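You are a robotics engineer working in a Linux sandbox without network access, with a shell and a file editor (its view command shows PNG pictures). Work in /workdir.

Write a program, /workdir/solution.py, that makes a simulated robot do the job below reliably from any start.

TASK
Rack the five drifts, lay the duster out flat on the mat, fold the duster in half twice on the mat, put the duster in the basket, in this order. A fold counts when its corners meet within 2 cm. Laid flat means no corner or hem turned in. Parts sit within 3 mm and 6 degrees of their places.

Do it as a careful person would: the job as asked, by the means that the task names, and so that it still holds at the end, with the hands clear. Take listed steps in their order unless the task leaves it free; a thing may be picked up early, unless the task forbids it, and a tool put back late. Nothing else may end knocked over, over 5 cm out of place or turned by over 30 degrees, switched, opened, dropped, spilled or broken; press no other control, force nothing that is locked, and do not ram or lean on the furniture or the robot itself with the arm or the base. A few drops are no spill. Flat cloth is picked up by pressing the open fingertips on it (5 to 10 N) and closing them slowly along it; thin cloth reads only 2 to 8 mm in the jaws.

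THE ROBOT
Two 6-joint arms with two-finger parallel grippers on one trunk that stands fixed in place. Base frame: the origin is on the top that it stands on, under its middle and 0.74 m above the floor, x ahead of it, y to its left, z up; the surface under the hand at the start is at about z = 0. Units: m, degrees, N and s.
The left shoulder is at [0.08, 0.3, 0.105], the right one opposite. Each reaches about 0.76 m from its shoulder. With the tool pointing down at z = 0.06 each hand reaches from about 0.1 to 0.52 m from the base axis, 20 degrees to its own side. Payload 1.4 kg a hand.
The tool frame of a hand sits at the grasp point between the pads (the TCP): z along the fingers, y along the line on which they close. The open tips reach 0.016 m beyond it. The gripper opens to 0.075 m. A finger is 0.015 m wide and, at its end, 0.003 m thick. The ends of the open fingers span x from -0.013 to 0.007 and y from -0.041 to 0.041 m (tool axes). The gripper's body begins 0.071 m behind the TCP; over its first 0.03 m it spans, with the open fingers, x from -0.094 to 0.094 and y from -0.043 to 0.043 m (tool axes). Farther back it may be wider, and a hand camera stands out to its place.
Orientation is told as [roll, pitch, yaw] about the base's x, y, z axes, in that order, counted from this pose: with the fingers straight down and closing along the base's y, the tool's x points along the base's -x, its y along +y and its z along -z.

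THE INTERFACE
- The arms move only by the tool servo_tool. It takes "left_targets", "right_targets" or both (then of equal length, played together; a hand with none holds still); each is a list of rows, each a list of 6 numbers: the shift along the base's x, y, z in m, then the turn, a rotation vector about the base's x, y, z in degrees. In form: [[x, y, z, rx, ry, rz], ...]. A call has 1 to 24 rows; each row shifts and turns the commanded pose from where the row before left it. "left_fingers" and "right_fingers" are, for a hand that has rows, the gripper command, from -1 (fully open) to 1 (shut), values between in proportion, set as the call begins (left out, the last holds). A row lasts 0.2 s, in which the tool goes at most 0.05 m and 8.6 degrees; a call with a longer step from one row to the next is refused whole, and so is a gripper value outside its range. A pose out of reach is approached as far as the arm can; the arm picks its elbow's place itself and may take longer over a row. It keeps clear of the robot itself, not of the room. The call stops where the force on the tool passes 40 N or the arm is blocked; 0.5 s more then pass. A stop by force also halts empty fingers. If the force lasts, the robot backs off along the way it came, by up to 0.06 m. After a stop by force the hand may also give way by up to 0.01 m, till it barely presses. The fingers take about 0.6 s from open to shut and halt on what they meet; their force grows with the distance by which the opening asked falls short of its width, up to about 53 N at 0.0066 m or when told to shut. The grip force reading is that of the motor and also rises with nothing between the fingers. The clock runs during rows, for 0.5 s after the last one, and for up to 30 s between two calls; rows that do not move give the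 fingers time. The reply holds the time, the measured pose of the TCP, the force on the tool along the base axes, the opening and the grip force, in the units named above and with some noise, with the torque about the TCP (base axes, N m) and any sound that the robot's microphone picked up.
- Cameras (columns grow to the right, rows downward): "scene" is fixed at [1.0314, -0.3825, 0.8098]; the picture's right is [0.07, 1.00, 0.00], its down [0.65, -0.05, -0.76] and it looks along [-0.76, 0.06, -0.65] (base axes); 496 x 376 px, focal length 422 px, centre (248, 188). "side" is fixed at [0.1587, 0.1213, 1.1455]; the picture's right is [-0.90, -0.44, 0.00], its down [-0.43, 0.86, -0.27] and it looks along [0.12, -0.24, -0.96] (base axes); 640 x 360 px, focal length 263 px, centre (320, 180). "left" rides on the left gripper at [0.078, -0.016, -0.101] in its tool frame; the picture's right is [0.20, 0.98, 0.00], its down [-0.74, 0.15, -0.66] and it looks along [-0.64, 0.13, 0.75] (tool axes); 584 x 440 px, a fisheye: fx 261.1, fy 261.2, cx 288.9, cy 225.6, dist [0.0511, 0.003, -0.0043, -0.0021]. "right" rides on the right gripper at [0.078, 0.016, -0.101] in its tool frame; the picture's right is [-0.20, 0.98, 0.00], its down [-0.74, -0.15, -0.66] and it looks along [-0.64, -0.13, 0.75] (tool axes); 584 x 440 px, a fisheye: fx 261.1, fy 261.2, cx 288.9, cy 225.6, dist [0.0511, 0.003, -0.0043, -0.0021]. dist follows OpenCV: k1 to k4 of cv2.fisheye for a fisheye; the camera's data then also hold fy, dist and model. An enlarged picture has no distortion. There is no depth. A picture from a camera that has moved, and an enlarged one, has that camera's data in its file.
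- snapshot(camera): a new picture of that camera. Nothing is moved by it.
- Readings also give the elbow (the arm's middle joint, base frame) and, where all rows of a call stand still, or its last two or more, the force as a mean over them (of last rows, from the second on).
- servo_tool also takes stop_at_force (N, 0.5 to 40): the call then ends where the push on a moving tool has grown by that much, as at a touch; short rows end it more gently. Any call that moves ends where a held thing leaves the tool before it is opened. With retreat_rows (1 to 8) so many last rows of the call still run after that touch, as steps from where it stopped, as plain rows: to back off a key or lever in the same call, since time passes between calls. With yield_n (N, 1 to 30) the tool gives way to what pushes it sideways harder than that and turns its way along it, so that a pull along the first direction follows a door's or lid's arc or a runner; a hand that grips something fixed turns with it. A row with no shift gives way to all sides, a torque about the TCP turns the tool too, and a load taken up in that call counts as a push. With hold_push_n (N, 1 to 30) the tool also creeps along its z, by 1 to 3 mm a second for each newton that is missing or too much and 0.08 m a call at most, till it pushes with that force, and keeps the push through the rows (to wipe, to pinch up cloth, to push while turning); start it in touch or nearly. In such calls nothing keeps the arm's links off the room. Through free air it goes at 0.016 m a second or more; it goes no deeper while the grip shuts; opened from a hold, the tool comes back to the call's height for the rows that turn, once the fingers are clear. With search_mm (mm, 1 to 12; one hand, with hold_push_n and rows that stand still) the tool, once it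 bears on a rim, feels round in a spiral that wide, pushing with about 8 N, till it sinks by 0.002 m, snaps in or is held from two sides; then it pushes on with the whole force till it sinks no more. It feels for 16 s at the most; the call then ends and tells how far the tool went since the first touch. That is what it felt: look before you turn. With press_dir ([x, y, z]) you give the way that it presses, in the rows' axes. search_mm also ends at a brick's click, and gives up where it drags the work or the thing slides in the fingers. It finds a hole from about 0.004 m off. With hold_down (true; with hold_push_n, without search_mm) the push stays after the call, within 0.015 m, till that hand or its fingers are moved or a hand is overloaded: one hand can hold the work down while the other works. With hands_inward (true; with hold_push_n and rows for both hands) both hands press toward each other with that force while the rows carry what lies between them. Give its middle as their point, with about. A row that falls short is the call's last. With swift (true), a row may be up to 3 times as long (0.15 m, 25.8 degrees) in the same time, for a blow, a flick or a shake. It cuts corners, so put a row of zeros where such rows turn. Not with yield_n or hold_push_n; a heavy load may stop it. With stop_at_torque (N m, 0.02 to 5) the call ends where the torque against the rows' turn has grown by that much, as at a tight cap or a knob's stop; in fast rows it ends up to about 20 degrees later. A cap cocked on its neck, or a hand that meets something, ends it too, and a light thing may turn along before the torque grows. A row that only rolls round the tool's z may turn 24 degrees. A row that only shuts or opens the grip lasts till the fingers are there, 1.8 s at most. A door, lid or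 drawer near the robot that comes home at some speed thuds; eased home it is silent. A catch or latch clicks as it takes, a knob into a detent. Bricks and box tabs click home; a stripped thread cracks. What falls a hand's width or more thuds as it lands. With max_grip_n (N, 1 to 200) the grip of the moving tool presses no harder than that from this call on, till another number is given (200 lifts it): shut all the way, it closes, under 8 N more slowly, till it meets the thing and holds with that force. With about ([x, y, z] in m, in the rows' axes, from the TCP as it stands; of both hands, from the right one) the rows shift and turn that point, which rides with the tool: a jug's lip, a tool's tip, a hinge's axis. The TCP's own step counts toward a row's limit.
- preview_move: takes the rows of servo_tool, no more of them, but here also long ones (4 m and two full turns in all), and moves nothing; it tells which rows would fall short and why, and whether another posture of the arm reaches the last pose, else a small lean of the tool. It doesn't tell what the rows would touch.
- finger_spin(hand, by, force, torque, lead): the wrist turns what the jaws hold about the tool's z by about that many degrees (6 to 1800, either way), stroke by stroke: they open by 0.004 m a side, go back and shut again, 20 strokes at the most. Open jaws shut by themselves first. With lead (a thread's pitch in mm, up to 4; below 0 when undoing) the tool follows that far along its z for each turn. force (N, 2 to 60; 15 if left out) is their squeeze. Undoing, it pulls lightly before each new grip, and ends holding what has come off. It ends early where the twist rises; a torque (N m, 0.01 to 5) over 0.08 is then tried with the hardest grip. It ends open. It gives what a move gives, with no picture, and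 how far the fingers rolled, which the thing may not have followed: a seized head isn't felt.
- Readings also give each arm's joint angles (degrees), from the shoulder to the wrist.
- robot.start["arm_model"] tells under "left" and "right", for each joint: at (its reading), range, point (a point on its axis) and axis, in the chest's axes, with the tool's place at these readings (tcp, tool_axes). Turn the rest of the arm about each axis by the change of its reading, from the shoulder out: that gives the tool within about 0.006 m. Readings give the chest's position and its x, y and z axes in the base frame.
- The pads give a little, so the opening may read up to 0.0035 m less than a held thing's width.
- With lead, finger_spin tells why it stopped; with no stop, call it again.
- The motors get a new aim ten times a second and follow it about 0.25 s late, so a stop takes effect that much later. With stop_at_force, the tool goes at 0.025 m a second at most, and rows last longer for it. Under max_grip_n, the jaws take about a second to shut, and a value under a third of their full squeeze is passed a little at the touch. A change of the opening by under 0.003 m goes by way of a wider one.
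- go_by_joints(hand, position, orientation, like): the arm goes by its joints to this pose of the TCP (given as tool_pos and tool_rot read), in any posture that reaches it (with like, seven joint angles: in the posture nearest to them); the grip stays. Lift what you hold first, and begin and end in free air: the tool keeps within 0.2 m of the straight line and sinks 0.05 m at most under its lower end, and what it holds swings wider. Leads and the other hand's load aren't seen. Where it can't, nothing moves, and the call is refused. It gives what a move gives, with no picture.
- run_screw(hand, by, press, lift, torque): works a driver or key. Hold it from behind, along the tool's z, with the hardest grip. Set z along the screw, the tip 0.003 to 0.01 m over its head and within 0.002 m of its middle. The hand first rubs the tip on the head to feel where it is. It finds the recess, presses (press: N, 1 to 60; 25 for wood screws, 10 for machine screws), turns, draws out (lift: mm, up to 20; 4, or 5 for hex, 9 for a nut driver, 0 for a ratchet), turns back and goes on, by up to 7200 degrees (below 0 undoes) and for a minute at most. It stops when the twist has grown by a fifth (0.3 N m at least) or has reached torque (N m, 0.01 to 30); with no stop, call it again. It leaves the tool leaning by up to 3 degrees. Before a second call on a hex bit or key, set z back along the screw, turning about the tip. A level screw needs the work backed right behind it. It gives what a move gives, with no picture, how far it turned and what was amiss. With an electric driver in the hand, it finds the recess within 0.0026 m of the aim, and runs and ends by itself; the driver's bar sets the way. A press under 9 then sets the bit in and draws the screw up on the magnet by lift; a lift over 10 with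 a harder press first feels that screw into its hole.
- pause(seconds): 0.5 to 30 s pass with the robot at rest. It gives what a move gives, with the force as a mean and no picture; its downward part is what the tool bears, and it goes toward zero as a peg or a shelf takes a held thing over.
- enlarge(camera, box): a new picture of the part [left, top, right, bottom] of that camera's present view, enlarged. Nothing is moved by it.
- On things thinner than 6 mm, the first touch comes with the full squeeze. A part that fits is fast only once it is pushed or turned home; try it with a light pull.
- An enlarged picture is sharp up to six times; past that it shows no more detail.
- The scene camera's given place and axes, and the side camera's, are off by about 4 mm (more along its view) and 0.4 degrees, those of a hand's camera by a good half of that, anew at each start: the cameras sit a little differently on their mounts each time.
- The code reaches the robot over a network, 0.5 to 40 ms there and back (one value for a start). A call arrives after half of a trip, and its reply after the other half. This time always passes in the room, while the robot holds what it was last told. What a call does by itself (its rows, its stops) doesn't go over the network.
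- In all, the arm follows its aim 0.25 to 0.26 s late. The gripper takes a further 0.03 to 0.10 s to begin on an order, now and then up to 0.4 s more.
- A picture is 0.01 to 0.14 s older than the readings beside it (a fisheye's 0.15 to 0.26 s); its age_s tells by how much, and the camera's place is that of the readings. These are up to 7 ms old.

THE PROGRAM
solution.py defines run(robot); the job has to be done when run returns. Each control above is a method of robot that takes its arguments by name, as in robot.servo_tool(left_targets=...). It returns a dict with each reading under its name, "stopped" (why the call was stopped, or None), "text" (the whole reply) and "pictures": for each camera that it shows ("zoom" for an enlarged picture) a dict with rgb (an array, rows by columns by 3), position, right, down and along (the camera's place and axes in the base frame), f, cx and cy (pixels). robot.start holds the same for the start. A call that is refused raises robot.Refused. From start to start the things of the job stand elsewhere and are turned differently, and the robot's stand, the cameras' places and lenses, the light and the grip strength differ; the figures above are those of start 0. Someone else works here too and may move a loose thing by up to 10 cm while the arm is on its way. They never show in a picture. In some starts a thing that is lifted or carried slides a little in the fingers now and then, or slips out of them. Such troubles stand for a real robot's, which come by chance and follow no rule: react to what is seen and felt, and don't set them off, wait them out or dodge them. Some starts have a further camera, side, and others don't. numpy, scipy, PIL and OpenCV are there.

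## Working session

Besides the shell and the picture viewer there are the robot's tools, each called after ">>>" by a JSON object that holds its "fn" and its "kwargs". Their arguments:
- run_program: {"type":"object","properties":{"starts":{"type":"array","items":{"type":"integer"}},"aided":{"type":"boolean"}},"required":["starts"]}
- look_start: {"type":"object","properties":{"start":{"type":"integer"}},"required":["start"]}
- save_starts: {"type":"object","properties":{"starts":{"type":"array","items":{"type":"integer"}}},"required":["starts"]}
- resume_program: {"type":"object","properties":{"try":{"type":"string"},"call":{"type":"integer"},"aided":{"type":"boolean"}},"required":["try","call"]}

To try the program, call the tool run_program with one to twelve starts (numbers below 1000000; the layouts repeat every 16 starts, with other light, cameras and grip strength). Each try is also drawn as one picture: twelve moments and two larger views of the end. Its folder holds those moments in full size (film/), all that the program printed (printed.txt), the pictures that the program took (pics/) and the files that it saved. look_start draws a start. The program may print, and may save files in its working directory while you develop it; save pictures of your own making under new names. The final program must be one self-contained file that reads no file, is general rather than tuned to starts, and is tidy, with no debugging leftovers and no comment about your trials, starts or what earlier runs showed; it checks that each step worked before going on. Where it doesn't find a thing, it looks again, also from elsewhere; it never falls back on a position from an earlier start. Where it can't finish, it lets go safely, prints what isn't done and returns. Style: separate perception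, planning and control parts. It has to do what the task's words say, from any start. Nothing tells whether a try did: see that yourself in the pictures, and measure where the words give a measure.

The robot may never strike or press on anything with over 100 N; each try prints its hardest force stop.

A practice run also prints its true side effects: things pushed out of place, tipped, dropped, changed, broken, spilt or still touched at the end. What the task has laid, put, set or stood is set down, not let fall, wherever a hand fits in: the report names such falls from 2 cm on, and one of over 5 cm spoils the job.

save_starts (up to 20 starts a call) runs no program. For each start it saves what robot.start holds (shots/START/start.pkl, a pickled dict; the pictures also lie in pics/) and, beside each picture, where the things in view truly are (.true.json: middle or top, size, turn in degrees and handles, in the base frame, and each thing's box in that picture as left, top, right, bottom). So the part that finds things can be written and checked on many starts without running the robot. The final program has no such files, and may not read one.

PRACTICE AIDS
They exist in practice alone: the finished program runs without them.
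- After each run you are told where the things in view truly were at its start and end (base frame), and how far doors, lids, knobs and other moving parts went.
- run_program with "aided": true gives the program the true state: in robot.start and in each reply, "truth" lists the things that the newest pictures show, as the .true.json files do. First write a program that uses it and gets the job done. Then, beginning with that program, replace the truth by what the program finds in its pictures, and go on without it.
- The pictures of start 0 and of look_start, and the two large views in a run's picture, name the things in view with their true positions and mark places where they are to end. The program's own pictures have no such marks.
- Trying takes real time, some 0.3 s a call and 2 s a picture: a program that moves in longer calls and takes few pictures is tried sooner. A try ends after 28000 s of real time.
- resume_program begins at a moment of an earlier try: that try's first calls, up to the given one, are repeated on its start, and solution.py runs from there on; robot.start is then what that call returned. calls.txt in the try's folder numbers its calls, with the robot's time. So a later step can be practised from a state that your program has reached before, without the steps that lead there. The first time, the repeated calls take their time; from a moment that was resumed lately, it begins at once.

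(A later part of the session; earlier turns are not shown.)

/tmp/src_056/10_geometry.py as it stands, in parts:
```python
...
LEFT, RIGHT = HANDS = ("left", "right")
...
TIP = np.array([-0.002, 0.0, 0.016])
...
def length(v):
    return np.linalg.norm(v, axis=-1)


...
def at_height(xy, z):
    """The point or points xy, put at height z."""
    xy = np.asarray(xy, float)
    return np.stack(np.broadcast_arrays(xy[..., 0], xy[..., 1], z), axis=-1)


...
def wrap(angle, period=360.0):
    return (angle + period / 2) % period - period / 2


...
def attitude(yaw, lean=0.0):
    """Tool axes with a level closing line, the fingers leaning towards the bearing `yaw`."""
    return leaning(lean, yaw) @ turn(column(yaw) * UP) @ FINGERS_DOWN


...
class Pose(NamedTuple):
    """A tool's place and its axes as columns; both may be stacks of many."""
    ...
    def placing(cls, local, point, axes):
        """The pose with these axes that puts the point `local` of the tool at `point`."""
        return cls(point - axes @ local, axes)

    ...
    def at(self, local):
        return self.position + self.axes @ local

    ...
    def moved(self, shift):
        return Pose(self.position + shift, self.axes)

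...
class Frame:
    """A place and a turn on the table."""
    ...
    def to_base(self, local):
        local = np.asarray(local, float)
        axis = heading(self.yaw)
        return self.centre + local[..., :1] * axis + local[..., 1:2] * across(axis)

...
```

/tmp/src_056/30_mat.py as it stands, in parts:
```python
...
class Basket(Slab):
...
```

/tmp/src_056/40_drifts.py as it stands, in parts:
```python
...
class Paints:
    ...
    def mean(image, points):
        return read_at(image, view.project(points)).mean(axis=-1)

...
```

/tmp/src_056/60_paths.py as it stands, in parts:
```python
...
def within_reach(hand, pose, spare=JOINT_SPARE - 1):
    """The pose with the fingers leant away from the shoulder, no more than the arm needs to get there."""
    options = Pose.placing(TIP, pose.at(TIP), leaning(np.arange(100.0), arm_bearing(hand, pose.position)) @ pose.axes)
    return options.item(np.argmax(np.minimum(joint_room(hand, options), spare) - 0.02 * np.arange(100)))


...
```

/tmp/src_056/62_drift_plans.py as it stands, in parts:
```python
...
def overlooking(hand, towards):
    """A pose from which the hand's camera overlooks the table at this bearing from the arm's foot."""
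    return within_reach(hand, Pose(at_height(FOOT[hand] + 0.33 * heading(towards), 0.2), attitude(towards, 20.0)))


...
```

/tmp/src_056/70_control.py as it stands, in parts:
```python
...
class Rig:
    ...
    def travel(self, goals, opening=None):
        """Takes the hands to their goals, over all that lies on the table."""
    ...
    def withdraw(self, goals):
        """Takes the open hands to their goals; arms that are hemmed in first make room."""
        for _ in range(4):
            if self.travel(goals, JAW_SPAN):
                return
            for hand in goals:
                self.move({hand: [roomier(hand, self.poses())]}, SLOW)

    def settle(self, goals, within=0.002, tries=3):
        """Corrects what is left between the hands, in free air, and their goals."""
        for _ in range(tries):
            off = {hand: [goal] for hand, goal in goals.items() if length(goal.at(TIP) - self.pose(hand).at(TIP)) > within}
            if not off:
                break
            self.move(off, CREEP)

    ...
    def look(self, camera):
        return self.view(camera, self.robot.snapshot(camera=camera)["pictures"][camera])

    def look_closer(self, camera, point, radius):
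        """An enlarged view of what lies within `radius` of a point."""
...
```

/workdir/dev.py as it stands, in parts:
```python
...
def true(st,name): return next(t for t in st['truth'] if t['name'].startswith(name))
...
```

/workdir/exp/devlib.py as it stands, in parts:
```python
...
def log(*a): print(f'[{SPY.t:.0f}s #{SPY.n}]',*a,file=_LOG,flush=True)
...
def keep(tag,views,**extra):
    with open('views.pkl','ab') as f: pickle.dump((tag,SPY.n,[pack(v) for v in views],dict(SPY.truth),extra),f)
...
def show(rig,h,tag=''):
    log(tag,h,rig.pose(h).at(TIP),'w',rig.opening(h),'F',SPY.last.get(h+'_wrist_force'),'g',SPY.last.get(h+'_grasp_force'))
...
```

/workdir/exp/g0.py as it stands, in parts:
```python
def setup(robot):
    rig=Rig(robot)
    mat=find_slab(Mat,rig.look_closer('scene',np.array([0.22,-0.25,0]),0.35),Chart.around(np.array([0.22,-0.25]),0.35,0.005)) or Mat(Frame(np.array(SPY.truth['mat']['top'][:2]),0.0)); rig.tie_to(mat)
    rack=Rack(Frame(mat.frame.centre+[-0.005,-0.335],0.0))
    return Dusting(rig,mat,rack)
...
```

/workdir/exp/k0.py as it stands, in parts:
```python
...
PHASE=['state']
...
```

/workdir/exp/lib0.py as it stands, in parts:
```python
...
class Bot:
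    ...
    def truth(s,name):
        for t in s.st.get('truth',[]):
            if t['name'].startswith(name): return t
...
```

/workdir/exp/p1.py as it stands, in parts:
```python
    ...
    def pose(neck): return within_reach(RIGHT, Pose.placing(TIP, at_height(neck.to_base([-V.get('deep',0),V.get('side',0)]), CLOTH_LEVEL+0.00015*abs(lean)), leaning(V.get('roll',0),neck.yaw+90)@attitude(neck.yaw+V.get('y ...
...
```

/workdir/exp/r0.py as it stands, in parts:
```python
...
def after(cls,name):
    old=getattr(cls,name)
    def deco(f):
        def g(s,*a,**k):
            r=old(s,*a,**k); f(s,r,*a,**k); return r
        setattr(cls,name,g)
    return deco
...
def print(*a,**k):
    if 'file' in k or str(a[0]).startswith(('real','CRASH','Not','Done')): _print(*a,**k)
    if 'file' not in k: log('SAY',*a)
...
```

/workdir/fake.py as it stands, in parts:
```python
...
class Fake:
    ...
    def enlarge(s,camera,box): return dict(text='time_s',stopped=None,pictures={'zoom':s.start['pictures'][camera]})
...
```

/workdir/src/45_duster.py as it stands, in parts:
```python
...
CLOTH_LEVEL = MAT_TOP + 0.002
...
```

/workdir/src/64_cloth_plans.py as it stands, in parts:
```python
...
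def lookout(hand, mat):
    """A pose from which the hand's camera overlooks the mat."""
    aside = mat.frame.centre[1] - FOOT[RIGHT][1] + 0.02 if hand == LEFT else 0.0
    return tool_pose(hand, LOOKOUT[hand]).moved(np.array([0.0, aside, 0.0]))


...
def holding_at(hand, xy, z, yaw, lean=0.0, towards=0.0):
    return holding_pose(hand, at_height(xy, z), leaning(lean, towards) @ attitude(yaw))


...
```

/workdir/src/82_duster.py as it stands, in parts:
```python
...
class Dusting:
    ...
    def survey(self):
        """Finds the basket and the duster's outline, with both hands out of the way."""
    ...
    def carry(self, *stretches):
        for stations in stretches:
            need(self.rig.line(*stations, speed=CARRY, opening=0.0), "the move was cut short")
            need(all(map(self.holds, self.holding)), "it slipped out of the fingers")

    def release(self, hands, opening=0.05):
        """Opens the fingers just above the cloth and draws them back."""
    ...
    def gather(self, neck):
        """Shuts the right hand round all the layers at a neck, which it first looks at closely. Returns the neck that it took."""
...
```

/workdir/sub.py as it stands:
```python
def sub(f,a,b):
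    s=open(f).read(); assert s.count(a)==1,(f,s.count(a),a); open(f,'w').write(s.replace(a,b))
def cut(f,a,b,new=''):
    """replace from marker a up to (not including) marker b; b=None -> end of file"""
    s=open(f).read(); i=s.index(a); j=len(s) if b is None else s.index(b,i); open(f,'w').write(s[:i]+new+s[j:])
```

View /workdir/my/m.png

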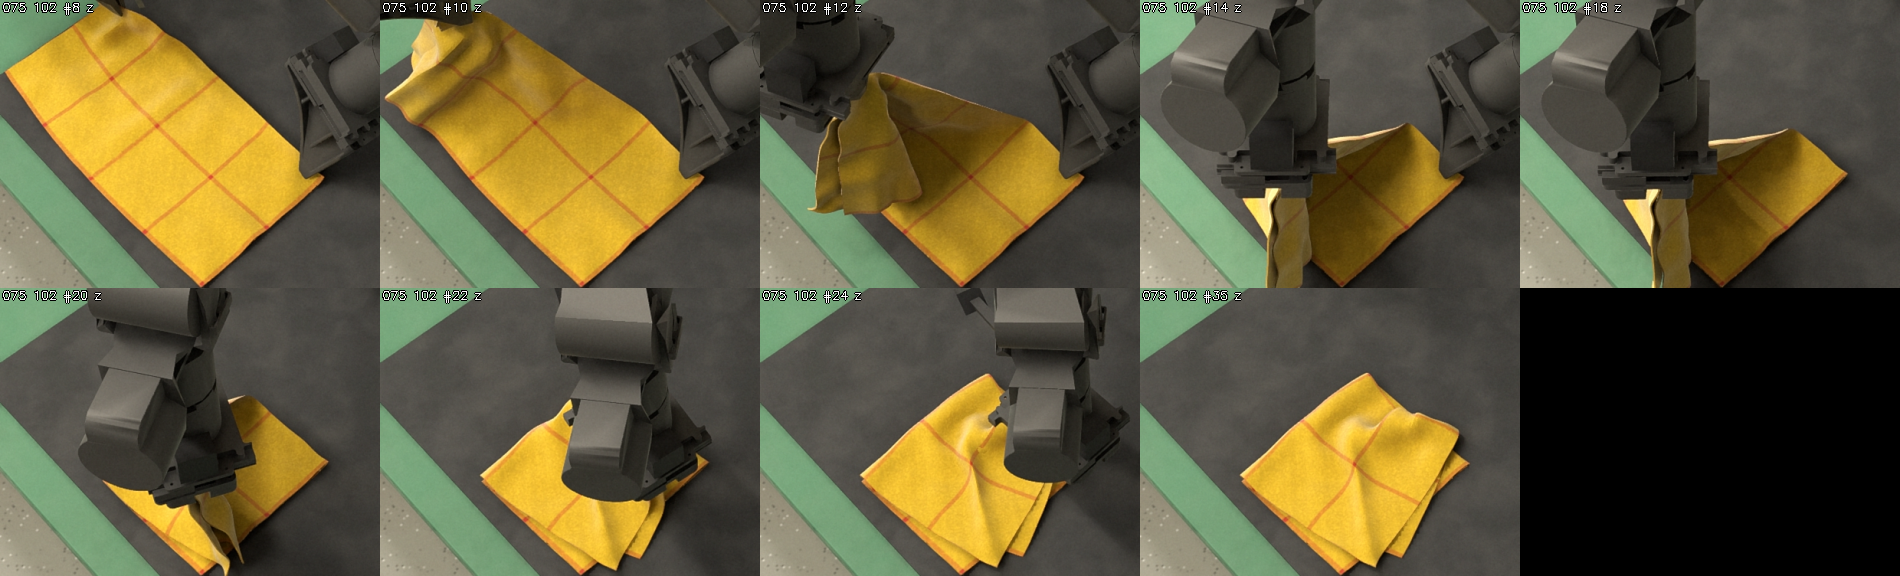

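```bash
cd /workdir; cat > exp/q2.py <<'E'
VAR=dict()
def rel(tag=''):
    c=np.array(SPY.truth['duster']['own_corners']); log(tag,(1000*(c-at_height(REF[0],0.0))).round().astype(int).tolist(),'max',round(1000*max(length(a-b) for a in c for b in c)))
REF=[np.array([0.404,-0.104])]
def main(robot):
    log(VAR)
    D=setup(robot); rig=D.rig; D.holding=set(HANDS); D.basket=Basket(Frame(np.array([0.261,0.221]),83.0))
    for h in HANDS: rig.look(h)
    l,r=(rig.pose(h).at(TIP)[:2] for h in HANDS); mid=(l+r)/2; log(mid,l,r)
    def st(x,y,z,a,lean=0): return {RIGHT:holding_at(RIGHT,mid+[x,y],z,-88+a,lean)}
    def Z(tag=''): keep('z',[rig.look_closer('scene',at_height(mid+[0.09,0.08],0.03),0.13)]); rel(tag)
    D.release([LEFT]); rig.travel({LEFT:lookout(LEFT,D.mat).moved(np.array([0.0,0.08,0]))})
    for way in VAR['ways']:
        for a in way[:-1]: D.carry([st(*a)]); rig.robot.enlarge(camera='scene',box=[150,150,400,330]); rel(f'   {a}')
        D.carry([st(*way[-1])]); rig.settle(st(*way[-1]),0.003); Z(f'END {way[-1]}'); show(rig,RIGHT)
    D.release([RIGHT],0.02); D.survey(); Z('released')
E
./var q2 "ways=[[(0.01,-0.12,0.06,5),(0.04,-0.08,0.12,35),(0.09,-0.01,0.155,85),(0.13,0.07,0.155,120),(0.145,0.11,0.14,140),(0.11,0.115,0.115,155,10),(0.06,0.12,0.07,170,20),(0.02,0.122,0.02,180,30)],[(0.06,0.12,0.1,170),(0.13,0.09,0.16,140),(0.145,0.09,0.125,150),(0.10,0.10,0.10,165,10),(0.06,0.11,0.07,175,20),(0.02,0.122,0.02,180,30)],[(0.06,0.12,0.1,170),(0.11,0.10,0.165,150),(0.07,0.10,0.135,165,20),(0.04,0.115,0.08,175,30),(0.02,0.122,0.02,180,30)]]"
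```

```text
(no output)
```

>>> {"fn": "resume_program", "kwargs": {"try": "059_start102", "call": 425, "aided": true}}

```text
start 102: the program ran to its end; ended at 630 s after 57 calls; force stops 0; side effects: none; picture: runs/076_start102/film.png
truly, at the start (base frame, m): red bearing drift middle [0.347, -0.655, 0.025], turned -113.0 degrees; purple bearing drift middle [0.392, -0.455, 0.025], turned -76.0 degrees; blue bearing drift middle [0.327, -0.498, 0.025], turned 173.0 degrees; green bearing drift middle [0.408, -0.546, 0.025], turned 87.0 degrees; orange bearing drift middle [0.295, -0.696, 0.025], turned -63.0 degrees; duster middle [0.183, -0.155, 0.027], its own corners [[0.144, -0.205, 0.004], [0.087, -0.149, 0.005], [0.217, -0.168, 0.067], [0.267, -0.205, 0.004]], 19% lying open; mat top [0.22, -0.2, 0.003], turned 90.0 degrees; cloth basket top [0.261, 0.221, 0.004], turned 83.0 degrees; basket middle [0.261, 0.221, 0.02], turned 83.0 degrees; clipboard middle [-0.105, -0.62, 0.009], turned 176.0 degrees
truly, at the end (base frame, m): red bearing drift middle [0.227, -0.583, 0.033], turned -121.0 degrees; purple bearing drift middle [0.227, -0.535, 0.033], turned -101.0 degrees; blue bearing drift middle [0.227, -0.487, 0.033], turned 164.0 degrees; green bearing drift middle [0.175, -0.563, 0.033], turned 62.0 degrees; orange bearing drift middle [0.175, -0.507, 0.033], turned -43.0 degrees; duster middle [0.329, -0.193, 0.01], its own corners [[0.406, -0.109, 0.009], [0.406, -0.11, 0.004], [0.37, -0.123, 0.01], [0.317, -0.147, 0.006]], 25% lying open; mat top [0.22, -0.2, 0.003], turned 90.0 degrees; cloth basket top [0.261, 0.221, 0.004], turned 83.0 degrees; basket middle [0.261, 0.221, 0.02], turned 83.0 degrees
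real 142 cpu 4
```

```bash
cd /workdir && ./shown 1 4 450
```

```text
076_start102
[569s #2] {'ways': [[(0.01, -0.12, 0.06, 5), (0.04, -0.08, 0.12, 35), (0.09, -0.01, 0.155, 85), (0.13, 0.07, 0.155, 120), (0.145, 0.11, 0.14, 140), (0.11, 0.115, 0.115, 1
[569s #5] [ 0.264 -0.272] [ 0.261 -0.137] [ 0.266 -0.407]
[580s #10]    (0.01, -0.12, 0.06, 5) [[2, -5, 9], [2, -6, 4], [-20, -324, 4], [-18, -321, 10]] max 320
[582s #12]    (0.04, -0.08, 0.12, 35) [[2, -5, 9], [2, -6, 4], [-49, -313, 4], [-43, -311, 8]] max 312
[584s #14]    (0.09, -0.01, 0.155, 85) [[2, -5, 9], [2, -6, 4], [-2, -233, 30], [4, -219, 29]] max 229
[586s #16]    (0.13, 0.07, 0.155, 120) [[2, -5, 9], [2, -6, 4], [64, -88, 35], [35, -79, 24]] max 107
[588s #18]    (0.145, 0.11, 0.14, 140) [[2, -5, 9], [2, -6, 4], [51, -48, 13], [39, -51, 6]] max 65
[590s #20]    (0.11, 0.115, 0.115, 155, 10) [[2, -5, 9], [2, -6, 4], [46, -52, 2], [23, -46, 4]] max 65
[591s #22]    (0.06, 0.12, 0.07, 170, 20) [[2, -5, 9], [2, -6, 4], [40, -56, 10], [15, -41, 5]] max 64
[593s #24] END (0.02, 0.122, 0.02, 180, 30) [[2, -5, 9], [2, -6, 4], [32, -49, 10], [13, -39, 6]] max 53
[593s #24]  right [ 0.284 -0.151  0.022] w 0.0022 F [2.4, 2.5, 0.3] g 54.8
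[595s #26]    (0.06, 0.12, 0.1, 170) [[2, -5, 9], [2, -6, 4], [25, -33, 6], [6, -28, 6]] max 36
[597s #28]    (0.13, 0.09, 0.16, 140) [[2, -5, 9], [2, -6, 4], [49, -31, 44], [26, -36, 34]] max 67
[598s #30]    (0.145, 0.09, 0.125, 150) [[2, -5, 9], [2, -6, 4], [46, -48, 3], [5, -37, 7]] max 62
[600s #32]    (0.1, 0.1, 0.1, 165, 10) [[2, -5, 9], [2, -6, 4], [42, -49, 4], [-34, -12, 14]] max 85
[602s #34]    (0.06, 0.11, 0.07, 175, 20) [[2, -5, 9], [2, -6, 4], [38, -48, 9], [-32, -10, 8]] max 80
[603s #36] END (0.02, 0.122, 0.02, 180, 30) [[2, -5, 10], [2, -6, 4], [28, -34, 7], [-32, -9, 7]] max 65
[603s #36]  right [ 0.284 -0.151  0.022] w 0.0022 F [1.9, 2.7, 1.2] g 55.5
[605s #38]    (0.06, 0.12, 0.1, 170) [[2, -5, 10], [2, -6, 4], [21, -29, 8], [-31, -9, 7]] max 56
[607s #40]    (0.11, 0.1, 0.165, 150) [[2, -5, 9], [2, -6, 4], [25, -17, 51], [-6, -30, 34]] max 53
[609s #42]    (0.07, 0.1, 0.135, 165, 20) [[2, -5, 9], [2, -6, 4], [-28, -21, 17], [-84, -40, 7]] max 93
[610s #44]    (0.04, 0.115, 0.08, 175, 30) [[2, -5, 9], [2, -6, 4], [-35, -21, 11], [-86, -43, 7]] max 96
[612s #46] END (0.02, 0.122, 0.02, 180, 30) [[2, -5, 9], [2, -6, 4], [-34, -20, 10], [-87, -43, 6]] max 97
[612s #46]  right [ 0.283 -0.151  0.019] w 0.0022 F [0.1, -0.6, 1.4] g 54.9
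[629s #57] released [[2, -5, 9], [2, -6, 4], [-34, -19, 10], [-87, -43, 6]] max 97
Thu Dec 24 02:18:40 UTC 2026
```

View /workdir/my/m.png

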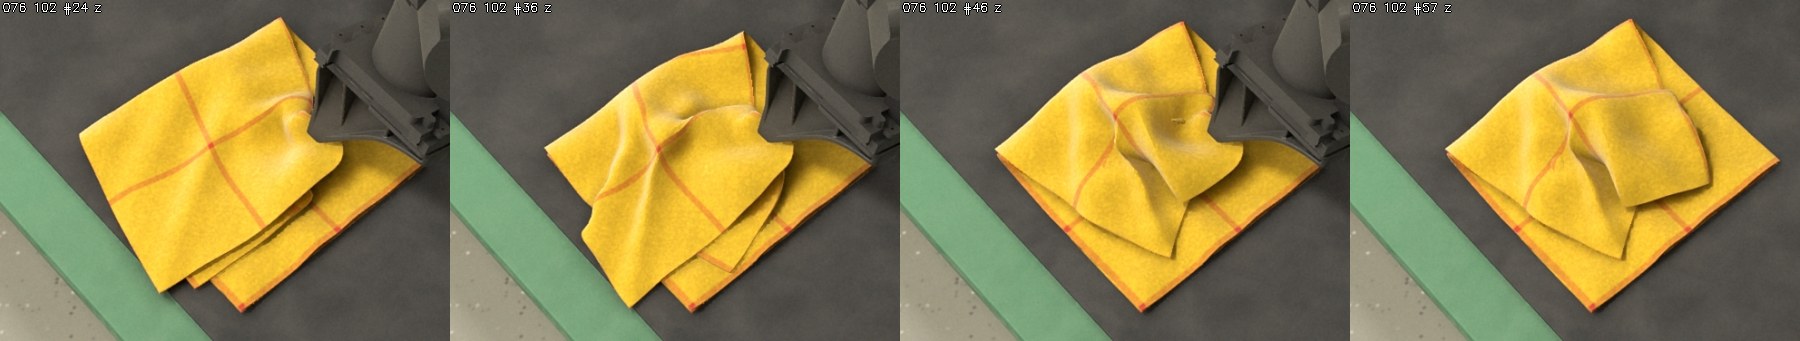

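```bash
cd /workdir && D="(0.14,0.14,0.16,140),(0.14,0.155,0.135,148),(0.095,0.15,0.115,160,10),(0.04,0.142,0.07,172,20),(-0.01,0.135,0.02,180,30)"; ./var q2 "ways=[[(0.04,-0.08,0.12,35),(0.09,-0.01,0.155,85),(0.125,0.08,0.17,120),$D],[(0.06,0.12,0.13,165),(0.11,0.11,0.17,145),$D]]"
```

```text
(no output)
```

>>> {"fn": "resume_program", "kwargs": {"try": "059_start102", "call": 425, "aided": true}}

```text
start 102: the program ran to its end; ended at 621 s after 52 calls; force stops 0; side effects: none; picture: runs/077_start102/film.png
truly, at the start (base frame, m): red bearing drift middle [0.347, -0.655, 0.025], turned -113.0 degrees; purple bearing drift middle [0.392, -0.455, 0.025], turned -76.0 degrees; blue bearing drift middle [0.327, -0.498, 0.025], turned 173.0 degrees; green bearing drift middle [0.408, -0.546, 0.025], turned 87.0 degrees; orange bearing drift middle [0.295, -0.696, 0.025], turned -63.0 degrees; duster middle [0.183, -0.155, 0.027], its own corners [[0.144, -0.205, 0.004], [0.087, -0.149, 0.005], [0.217, -0.168, 0.067], [0.267, -0.205, 0.004]], 19% lying open; mat top [0.22, -0.2, 0.003], turned 90.0 degrees; cloth basket top [0.261, 0.221, 0.004], turned 83.0 degrees; basket middle [0.261, 0.221, 0.02], turned 83.0 degrees; clipboard middle [-0.105, -0.62, 0.009], turned 176.0 degrees
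truly, at the end (base frame, m): red bearing drift middle [0.227, -0.583, 0.033], turned -121.0 degrees; purple bearing drift middle [0.227, -0.535, 0.033], turned -101.0 degrees; blue bearing drift middle [0.227, -0.487, 0.033], turned 163.0 degrees; green bearing drift middle [0.175, -0.563, 0.033], turned 62.0 degrees; orange bearing drift middle [0.175, -0.507, 0.033], turned -43.0 degrees; duster middle [0.332, -0.171, 0.009], its own corners [[0.403, -0.102, 0.007], [0.404, -0.105, 0.004], [0.392, -0.078, 0.009], [0.369, -0.074, 0.004]], 25% lying open; mat top [0.22, -0.2, 0.003], turned 90.0 degrees; cloth basket top [0.261, 0.221, 0.004], turned 83.0 degrees; basket middle [0.261, 0.221, 0.02], turned 83.0 degrees
real 81 cpu 3
```

```bash
cd /workdir && ./shown 1 4 450
```

```text
077_start102
[569s #2] {'ways': [[(0.04, -0.08, 0.12, 35), (0.09, -0.01, 0.155, 85), (0.125, 0.08, 0.17, 120), (0.14, 0.14, 0.16, 140), (0.14, 0.155, 0.135, 148), (0.095, 0.15, 0.115,
[569s #5] [ 0.264 -0.272] [ 0.261 -0.137] [ 0.266 -0.406]
[580s #10]    (0.04, -0.08, 0.12, 35) [[-1, 2, 9], [0, -1, 4], [-34, -311, 4], [-31, -308, 8]] max 315
[582s #12]    (0.09, -0.01, 0.155, 85) [[-1, 2, 9], [0, -1, 4], [-18, -258, 40], [-12, -250, 38]] max 262
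[584s #14]    (0.125, 0.08, 0.17, 120) [[0, 2, 9], [0, -1, 4], [74, -75, 59], [31, -46, 47]] max 118
[586s #16]    (0.14, 0.14, 0.16, 140) [[0, 2, 9], [0, -1, 4], [69, 4, 44], [20, 11, 33]] max 80
[588s #18]    (0.14, 0.155, 0.135, 148) [[-1, 2, 9], [0, -1, 4], [44, 18, 6], [13, 22, 5]] max 48
[589s #20]    (0.095, 0.15, 0.115, 160, 10) [[-1, 2, 5], [0, -1, 4], [34, 21, 5], [8, 31, 7]] max 41
[591s #22]    (0.04, 0.142, 0.07, 172, 20) [[-1, 2, 5], [0, -1, 4], [17, 23, 9], [-9, 32, 13]] max 35
[594s #25] END (-0.01, 0.135, 0.02, 180, 30) [[-1, 2, 8], [0, -1, 4], [-14, 26, 9], [-34, 30, 4]] max 46
[594s #25]  right [ 0.254 -0.136  0.021] w 0.0022 F [-0.2, -0.3, 1.6] g 54.7
[596s #27]    (0.06, 0.12, 0.13, 165) [[-1, 2, 9], [0, -1, 4], [-32, 20, 23], [-61, 0, 8]] max 61
[598s #29]    (0.11, 0.11, 0.17, 145) [[-1, 2, 9], [0, -1, 4], [18, 10, 65], [-16, -12, 45]] max 65
[599s #31]    (0.14, 0.14, 0.16, 140) [[-1, 2, 9], [0, -1, 4], [63, 12, 45], [22, 8, 31]] max 76
[601s #33]    (0.14, 0.155, 0.135, 148) [[-1, 2, 9], [0, -1, 4], [49, 15, 5], [0, 10, 4]] max 52
[602s #35]    (0.095, 0.15, 0.115, 160, 10) [[-1, 2, 7], [0, -1, 4], [30, 24, 6], [-3, 28, 4]] max 39
[604s #37]    (0.04, 0.142, 0.07, 172, 20) [[-1, 2, 5], [0, -1, 4], [15, 23, 11], [-15, 31, 4]] max 35
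[608s #41] END (-0.01, 0.135, 0.02, 180, 30) [[-2, 2, 7], [0, -1, 4], [-14, 26, 9], [-35, 30, 4]] max 47
[608s #41]  right [ 0.253 -0.137  0.021] w 0.0022 F [-2.1, -3.2, -0.5] g 55.2
[620s #52] released [[-1, 2, 7], [0, -1, 4], [-12, 26, 9], [-35, 30, 4]] max 47
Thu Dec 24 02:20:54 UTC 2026
```

View /workdir/my/m.png

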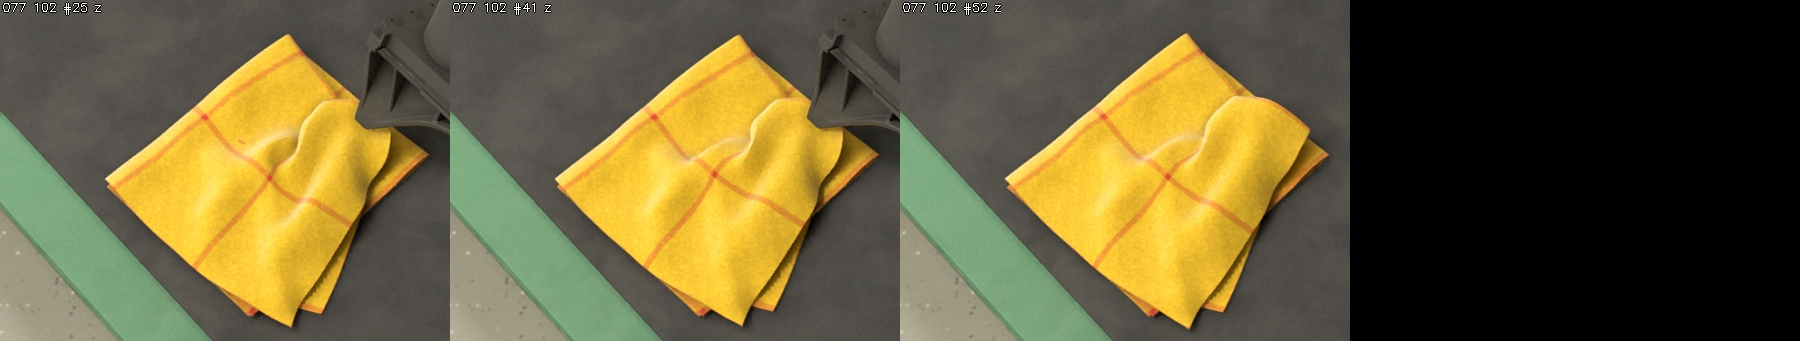

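```bash
cd /workdir && python3 - <<'E'
from sub import *
sub('exp/q2.py',"rig.robot.enlarge(camera='scene',box=[150,150,400,330]); rel(f'   {a}')","[keep('z',[rig.look_closer(c,at_height(mid+[0.1,0.08],0.07),0.15)]) for c in VAR.get('cams',['scene'])]; rel(f'   {a}')")
sub('exp/q2.py',"def Z(tag=''): keep('z',[rig.look_closer('scene',at_height(mid+[0.09,0.08],0.03),0.13)]); rel(tag)","def Z(tag=''): [keep('z',[rig.look_closer(c,at_height(mid+[0.09,0.1],0.03),0.12)]) for c in VAR.get('cams',['scene'])]; rel(tag)")
sub('exp/q2.py',"lookout(LEFT,D.mat).moved(np.array([0.0,0.08,0]))","holding_at(LEFT,np.array([0.36,0.14]),0.1,-90,35,-90)")
E
D="(0.14,0.125,0.155,140),(0.145,0.135,0.13,148),(0.095,0.135,0.115,160,10),(0.04,0.135,0.07,172,20),(-0.01,0.14,0.02,180,30)"; ./var q2 "cams=['scene','left'],ways=[[(0.04,-0.08,0.12,35),(0.09,-0.01,0.155,85),(0.125,0.07,0.165,120),$D]]"
```

```text
(no output)
```

>>> {"fn": "resume_program", "kwargs": {"try": "059_start102", "call": 425, "aided": true}}

```text
start 102: the program ran to its end; ended at 605 s after 53 calls; force stops 0; side effects: none; picture: runs/078_start102/film.png
truly, at the start (base frame, m): red bearing drift middle [0.347, -0.655, 0.025], turned -113.0 degrees; purple bearing drift middle [0.392, -0.455, 0.025], turned -76.0 degrees; blue bearing drift middle [0.327, -0.498, 0.025], turned 173.0 degrees; green bearing drift middle [0.408, -0.546, 0.025], turned 87.0 degrees; orange bearing drift middle [0.295, -0.696, 0.025], turned -63.0 degrees; duster middle [0.183, -0.155, 0.027], its own corners [[0.144, -0.205, 0.004], [0.087, -0.149, 0.005], [0.217, -0.168, 0.067], [0.267, -0.205, 0.004]], 19% lying open; mat top [0.22, -0.2, 0.003], turned 90.0 degrees; cloth basket top [0.261,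 0.221, 0.004], turned 83.0 degrees; basket middle [0.261, 0.221, 0.02], turned 83.0 degrees; clipboard middle [-0.105, -0.62, 0.009], turned 176.0 degrees
truly, at the end (base frame, m): red bearing drift middle [0.227, -0.583, 0.033], turned -121.0 degrees; purple bearing drift middle [0.227, -0.535, 0.033], turned -101.0 degrees; blue bearing drift middle [0.227, -0.487, 0.033], turned 163.0 degrees; green bearing drift middle [0.175, -0.563, 0.033], turned 62.0 degrees; orange bearing drift middle [0.175, -0.507, 0.033], turned -43.0 degrees; duster middle [0.334, -0.182, 0.008], its own corners [[0.4, -0.101, 0.007], [0.404, -0.105, 0.004], [0.407, -0.105, 0.013], [0.397, -0.1, 0.008]], 26% lying open; mat top [0.22, -0.2, 0.003], turned 90.0 degrees; cloth basket top [0.261, 0.221, 0.004], turned 83.0 degrees; basket middle [0.261, 0.221, 0.02], turned 83.0 degrees
real 65 cpu 4
```

```bash
cd /workdir && ./shown 1 6 320
```

```text
078_start102
[569s #2] {'cams': ['scene', 'left'], 'ways': [[(0.04, -0.08, 0.12, 35), (0.09, -0.01, 0.155, 85), (0.125, 0.07, 0.165, 120), (0.14, 0.125, 0.155, 140), (0.145, 0.135, 0.
[569s #5] [ 0.264 -0.272] [ 0.261 -0.137] [ 0.266 -0.406]
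[578s #12]    (0.04, -0.08, 0.12, 35) [[-1, 2, 9], [0, -1, 4], [-34, -310, 4], [-31, -308, 8]] max 314
[581s #16]    (0.09, -0.01, 0.155, 85) [[-1, 2, 9], [0, -1, 4], [-15, -253, 38], [-10, -244, 35]] max 257
[583s #20]    (0.125, 0.07, 0.165, 120) [[0, 2, 9], [0, -1, 4], [75, -95, 54], [34, -62, 42]] max 131
[585s #24]    (0.14, 0.125, 0.155, 140) [[0, 2, 9], [0, -1, 4], [71, -19, 36], [36, -12, 27]] max 80
[587s #28]    (0.145, 0.135, 0.13, 148) [[-1, 2, 9], [0, -1, 4], [49, -7, 4], [2, -7, 4]] max 51
[588s #32]    (0.095, 0.135, 0.115, 160, 10) [[-1, 2, 7], [0, -1, 4], [47, -12, 9], [10, -2, 4]] max 50
[590s #36]    (0.04, 0.135, 0.07, 172, 20) [[-4, 3, 8], [0, -1, 4], [29, -6, 11], [10, 0, 5]] max 34
[592s #40] END (-0.01, 0.14, 0.02, 180, 30) [[-4, 3, 7], [0, -1, 4], [2, -1, 13], [-8, 4, 8]] max 12
[592s #40]  right [ 0.255 -0.132  0.022] w 0.0022 F [0.5, 1.6, 0.6] g 54.4
[604s #53] released [[-4, 3, 7], [0, -1, 4], [3, -1, 13], [-7, 4, 8]] max 12
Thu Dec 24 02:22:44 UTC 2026
```

View /workdir/my/m.png

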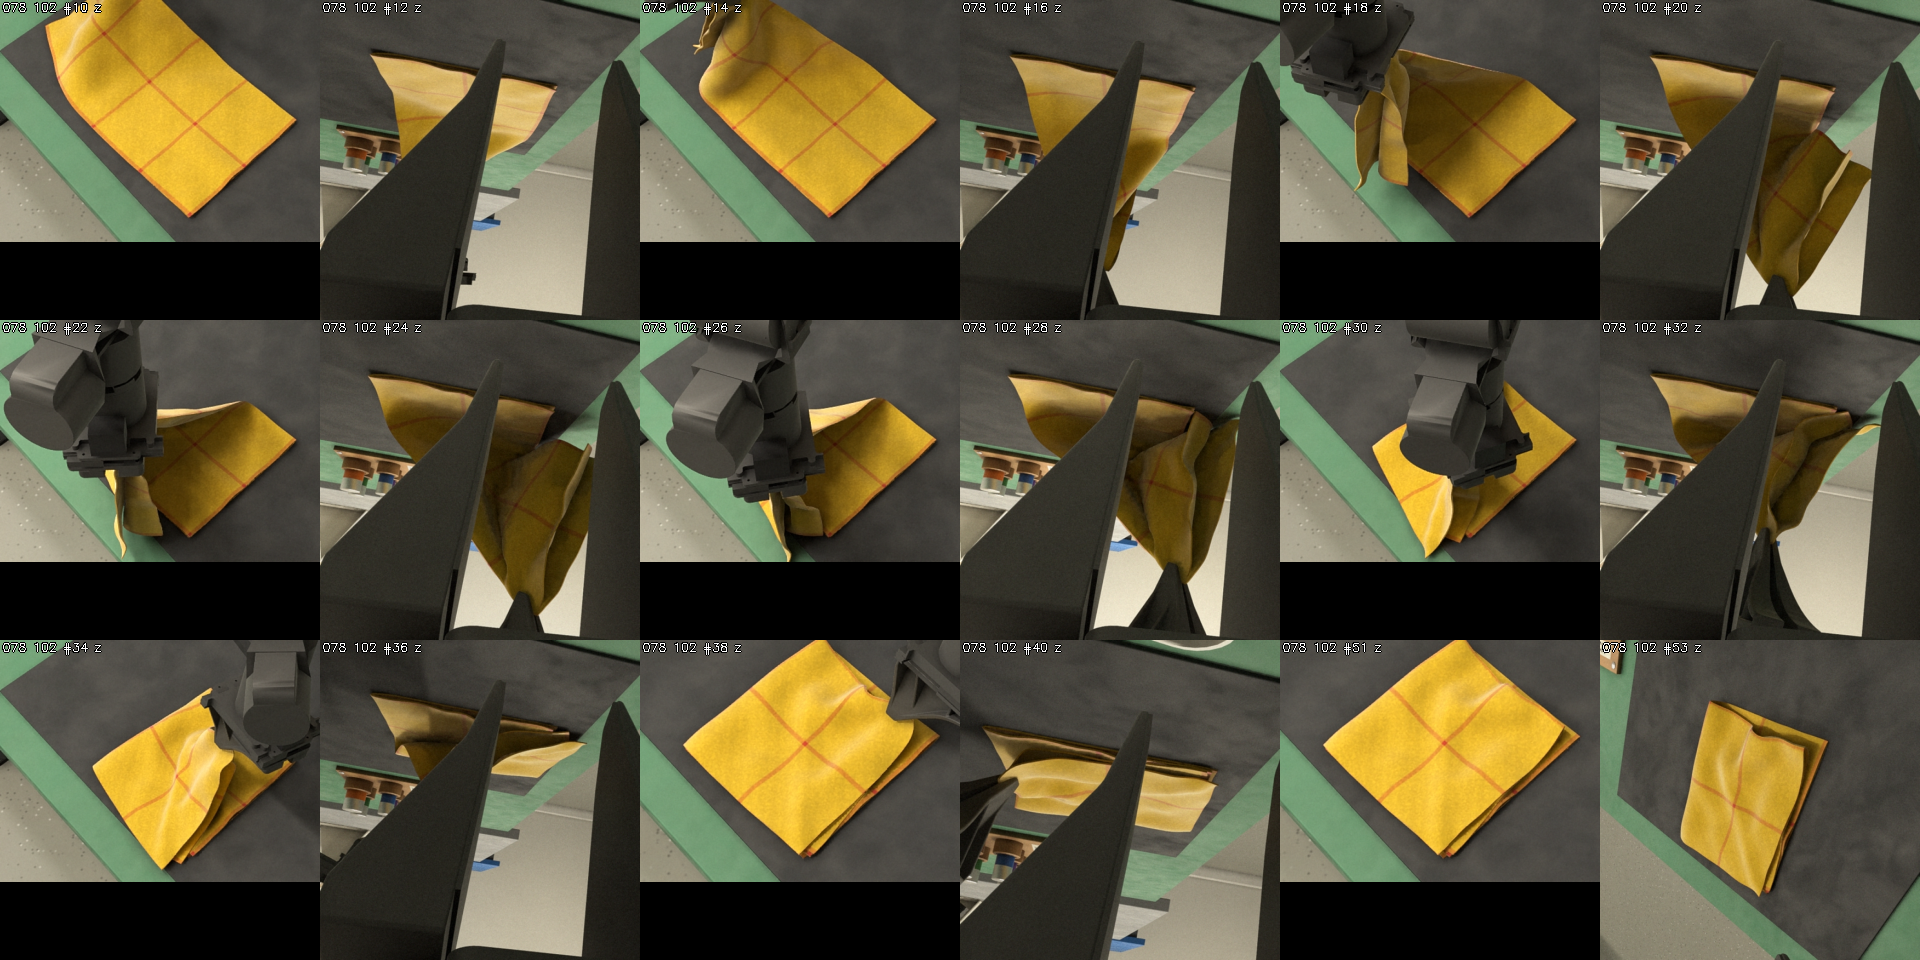

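```bash
cd /workdir
python3 - <<'E'
import json,glob
for s in range(16):
    f=glob.glob(f'/workdir/shots/{s}/pics/*scene*.true.json')
    if not f: continue
    d=json.load(open(f[0])); d=d if isinstance(d,list) else d.get('things',d)
    g=lambda n:next((t for t in d if t['name']==n),{})
    c=json.load(open(f[0].replace('.true','')))
    print(s,g('mat').get('top'),g('basket').get('centre') or g('basket').get('middle'),g('basket').get('yaw'),g('basket').get('size'),[round(x,2) for x in c['position']])
E
```

```text
0 [0.22, -0.3, 0.003] [0.241, 0.1, 0.02] 77.0 [0.23, 0.23, 0.04] [1.03, -0.38, 0.81]
1 [0.22, -0.3, 0.003] [0.254, 0.107, 0.02] 85.0 [0.23, 0.23, 0.04] [1.39, -0.57, 0.92]
2 [0.22, -0.3, 0.003] [0.294, 0.088, 0.02] 102.0 [0.23, 0.23, 0.04] [0.87, -0.78, 0.79]
3 [0.22, -0.3, 0.003] [0.209, 0.075, 0.02] 82.0 [0.23, 0.23, 0.04] [0.1, -1.19, 0.68]
4 [0.22, -0.3, 0.003] [0.266, 0.083, 0.02] 102.0 [0.23, 0.23, 0.04] [0.83, -0.52, 0.95]
5 [0.22, -0.3, 0.003] [0.271, 0.073, 0.02] 88.0 [0.23, 0.23, 0.04] [0.63, -0.82, 0.94]
6 [0.22, -0.2, 0.003] [0.261, 0.221, 0.02] 83.0 [0.23, 0.23, 0.04] [0.99, 0.21, 0.78]
7 [0.22, -0.3, 0.003] [0.292, 0.094, 0.02] 69.0 [0.23, 0.23, 0.04] [1.25, -0.06, 1.08]
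8 [0.22, -0.3, 0.003] [0.259, 0.119, 0.02] 99.0 [0.23, 0.23, 0.04] [0.85, -0.43, 0.96]
9 [0.22, -0.3, 0.003] [0.21, 0.082, 0.02] 98.0 [0.23, 0.23, 0.04] [0.95, -0.73, 0.68]
10 [0.22, -0.3, 0.003] [0.304, 0.116, 0.02] 77.0 [0.23, 0.23, 0.04] [1.01, -0.19, 0.81]
11 [0.22, -0.3, 0.003] [0.289, 0.095, 0.02] 95.0 [0.23, 0.23, 0.04] [0.42, -0.9, 0.96]
12 [0.22, -0.2, 0.003] [0.308, 0.207, 0.02] 91.0 [0.23, 0.23, 0.04] [0.93, 0.2, 0.84]
13 [0.22, -0.3, 0.003] [0.285, 0.118, 0.02] 52.0 [0.23, 0.23, 0.04] [1.17, -1.07, 0.89]
14 [0.22, -0.2, 0.003] [0.302, 0.218, 0.02] 92.0 [0.23, 0.23, 0.04] [0.92, -0.34, 0.92]
15 [0.22, -0.2, 0.003] [0.25, 0.217, 0.02] 89.0 [0.23, 0.23, 0.04] [0.87, -0.71, 0.75]
```

```bash
cd /workdir && cat > exp/s1.py <<'E'
VAR=dict()
def rel(tag=''):
    c=np.array(SPY.truth['duster']['own_corners']); log(tag,(1000*(c-at_height(c.mean(axis=0)[:2],0.0))).round().astype(int).tolist(),'max',round(1000*max(length(a-b) for a in c for b in c)))
def at_neck(neck): return within_reach(RIGHT, Pose.placing(TIP, at_height(neck.centre, CLOTH_LEVEL), attitude(neck.yaw+VAR['flip'])))
def main(robot):
    log(VAR)
    D=setup(robot); rig=D.rig; o=D.survey(); PHASE[0]='x'
    def Z(tag='',p=None): keep('z',[rig.look_closer('scene',rig.pose(RIGHT).at(TIP)*[1,1,0.5] if p is None else at_height(p,0.01),0.2)]); rel(tag)
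    neck=D.gather(o.neck(VAR['out'])); Z('gathered')
    diagonal=Frame(D.basket.frame.centre,VAR['diag']+wrap(D.basket.frame.yaw,90))
    yaw=neck.yaw+VAR['flip']
    for xy,z,t in VAR['first']: D.carry([{RIGHT:holding_at(RIGHT,neck.centre+xy,z,yaw+t)}]); Z()
    for xy,z,t in VAR['then']: D.carry([{RIGHT:holding_at(RIGHT,diagonal.to_base(xy),z,diagonal.yaw+VAR['flip']+t)}]); Z()
    D.release([RIGHT],0.025); rig.withdraw({RIGHT:lookout(RIGHT,D.mat)}); Z('end',D.basket.frame.centre)
@after(Dusting,'gather')
def _(s,r,n): s.rig.withdraw({LEFT: overlooking(LEFT, 45)})
E
./var s1 "out=135,flip=-180,diag=135,first=[([0.0,0.04],0.05,-15)],then=[([-0.18,0.08],0.085,-35),([-0.08,0.01],0.085,-25),([0.0,-0.008],0.075,0),([0.07,0],0.05,0),([0.09,0],0.02,0)]"
```

```text
(no output)
```

>>> {"fn": "resume_program", "kwargs": {"try": "078_start102", "call": 478, "aided": true}}

```text
start 102: the program ran to its end; ended at 649 s after 41 calls; force stops 0; side effects: none; picture: runs/079_start102/film.png
truly, at the start (base frame, m): red bearing drift middle [0.347, -0.655, 0.025], turned -113.0 degrees; purple bearing drift middle [0.392, -0.455, 0.025], turned -76.0 degrees; blue bearing drift middle [0.327, -0.498, 0.025], turned 173.0 degrees; green bearing drift middle [0.408, -0.546, 0.025], turned 87.0 degrees; orange bearing drift middle [0.295, -0.696, 0.025], turned -63.0 degrees; duster middle [0.183, -0.155, 0.027], its own corners [[0.144, -0.205, 0.004], [0.087, -0.149, 0.005], [0.217, -0.168, 0.067], [0.267, -0.205, 0.004]], 19% lying open; mat top [0.22, -0.2, 0.003], turned 90.0 degrees; cloth basket top [0.261, 0.221, 0.004], turned 83.0 degrees; basket middle [0.261, 0.221, 0.02], turned 83.0 degrees; clipboard middle [-0.105, -0.62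, 0.009], turned 176.0 degrees
truly, at the end (base frame, m): red bearing drift middle [0.227, -0.583, 0.033], turned -121.0 degrees; purple bearing drift middle [0.227, -0.535, 0.033], turned -101.0 degrees; blue bearing drift middle [0.227, -0.487, 0.033], turned 163.0 degrees; green bearing drift middle [0.175, -0.563, 0.033], turned 62.0 degrees; orange bearing drift middle [0.175, -0.507, 0.033], turned -43.0 degrees; duster middle [0.266, 0.233, 0.011], its own corners [[0.32, 0.317, 0.005], [0.335, 0.298, 0.005], [0.336, 0.313, 0.016], [0.318, 0.318, 0.006]], 24% lying open; mat top [0.22, -0.2, 0.003], turned 90.0 degrees; cloth basket top [0.261, 0.221, 0.004], turned 83.0 degrees; basket middle [0.261, 0.221, 0.02], turned 83.0 degrees
real 70 cpu 4
```

```bash
cd /workdir && ./var s1 "out=225,flip=-180,diag=135,first=[([0.0,0.02],0.09,-15),([0.02,0.09],0.14,-50),([0.06,0.17],0.14,-95)],then=[([-0.16,0.08],0.13,-25),([-0.08,0.01],0.12,-25),([0.0,-0.008],0.09,0),([0.07,0],0.05,0),([0.09,0],0.02,0)]"
```

```text
(no output)
```

>>> {"fn": "resume_program", "kwargs": {"try": "078_start102", "call": 478, "aided": true}}

```text
start 102: the program ran to its end; ended at 658 s after 46 calls; force stops 0; side effects: none; picture: runs/080_start102/film.png
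truly, at the start (base frame, m): red bearing drift middle [0.347, -0.655, 0.025], turned -113.0 degrees; purple bearing drift middle [0.392, -0.455, 0.025], turned -76.0 degrees; blue bearing drift middle [0.327, -0.498, 0.025], turned 173.0 degrees; green bearing drift middle [0.408, -0.546, 0.025], turned 87.0 degrees; orange bearing drift middle [0.295, -0.696, 0.025], turned -63.0 degrees; duster middle [0.183, -0.155, 0.027], its own corners [[0.144, -0.205, 0.004], [0.087, -0.149, 0.005], [0.217, -0.168, 0.067], [0.267, -0.205, 0.004]], 19% lying open; mat top [0.22, -0.2, 0.003], turned 90.0 degrees; cloth basket top [0.261, 0.221, 0.004], turned 83.0 degrees; basket middle [0.261, 0.221, 0.02], turned 83.0 degrees; clipboard middle [-0.105, -0.62, 0.009], turned 176.0 degrees
truly, at the end (base frame, m): red bearing drift middle [0.227, -0.583, 0.033], turned -121.0 degrees; purple bearing drift middle [0.227, -0.535, 0.033], turned -101.0 degrees; blue bearing drift middle [0.227, -0.487, 0.033], turned 163.0 degrees; green bearing drift middle [0.175, -0.563, 0.033], turned 62.0 degrees; orange bearing drift middle [0.175, -0.507, 0.033], turned -43.0 degrees; duster middle [0.263, 0.223, 0.012], its own corners [[0.3, 0.14, 0.007], [0.301, 0.131, 0.005], [0.334, 0.137, 0.014], [0.316, 0.135, 0.006]], 24% lying open; mat top [0.22, -0.2, 0.003], turned 90.0 degrees; cloth basket top [0.261, 0.221, 0.004], turned 83.0 degrees; basket middle [0.261, 0.221, 0.02], turned 83.0 degrees
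real 95 cpu 4
```

```bash
cd /workdir && X="-e TRUE" ./shown 2 6 320
```

```text
079_start102
[605s #2] {'out': 135, 'flip': -180, 'diag': 135, 'first': [([0.0, 0.04], 0.05, -15)], 'then': [([-0.18, 0.08], 0.085, -35), ([-0.08, 0.01], 0.085, -25), ([0.0, -0.008], 
[623s #21]   shut {'right': (0.0033, 55.0)}
[623s #21] GATHER [266.4, -127.4] [266.3, -127.3]
[623s #21]  right [ 0.268 -0.125  0.036] w 0.0033 F [0.5, -0.8, -1.6] g 55.0
[627s #24] gathered [[-2, 1, 6], [11, -5, 4], [2, 3, 11], [-11, 2, 6]] max 23
[629s #26]  [[-2, 3, 7], [12, -9, 4], [2, 4, 11], [-12, 4, 9]] max 28
[631s #28]  [[-2, 5, 17], [5, -17, 4], [5, 3, 20], [-9, 10, 23]] max 36
[633s #30]  [[-5, 3, 16], [-7, -11, 4], [14, 1, 31], [0, 7, 29]] max 36
[635s #32]  [[-5, 6, 9], [8, -17, 5], [4, 5, 15], [-8, 8, 11]] max 30
[637s #34]  [[-6, 4, 8], [11, -16, 5], [3, 6, 14], [-9, 6, 9]] max 30
[639s #36]  [[-6, 4, 5], [10, -13, 5], [4, 4, 12], [-8, 5, 5]] max 25
[649s #41] end [[-7, 6, 5], [8, -14, 5], [9, 2, 16], [-9, 7, 6]] max 26
080_start102
[605s #2] {'out': 225, 'flip': -180, 'diag': 135, 'first': [([0.0, 0.02], 0.09, -15), ([0.02, 0.09], 0.14, -50), ([0.06, 0.17], 0.14, -95)], 'then': [([-0.16, 0.08], 0.13
[628s #22]   shut {'right': (0.0031, 54.8)}
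[628s #22] GATHER [272.6, -251.9] [272.2, -250.1]
[628s #22]  right [ 0.267 -0.249  0.039] w 0.0031 F [1.2, 0.8, -1.4] g 54.8
[632s #25] gathered [[-1, 2, 6], [1, -1, 4], [4, -3, 12], [-3, 3, 8]] max 10
[634s #27]  [[0, 2, 6], [2, -1, 4], [2, -4, 8], [-2, 3, 7]] max 8
[636s #29]  [[-5, -2, 6], [14, 6, 4], [-3, -6, 20], [-5, 2, 7]] max 26
[639s #31]  [[-7, 1, 6], [2, -18, 4], [7, 11, 16], [0, 7, 6]] max 32
[641s #33]  [[-7, 6, 6], [-7, -18, 4], [8, 8, 8], [5, 5, 5]] max 31
[643s #35]  [[-6, 7, 3], [-12, -14, 4], [15, 4, 3], [3, 3, 4]] max 32
[645s #37]  [[-9, 5, 20], [-9, 6, 4], [15, -10, 31], [3, -1, 19]] max 39
[647s #39]  [[-12, 3, 8], [-10, -7, 5], [18, 5, 21], [4, 1, 8]] max 34
[648s #41]  [[-13, 1, 8], [-11, -9, 5], [20, 6, 18], [4, 1, 6]] max 36
[658s #46] end [[-13, 4, 7], [-12, -5, 5], [21, 1, 14], [3, -1, 6]] max 35
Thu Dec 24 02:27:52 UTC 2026
```

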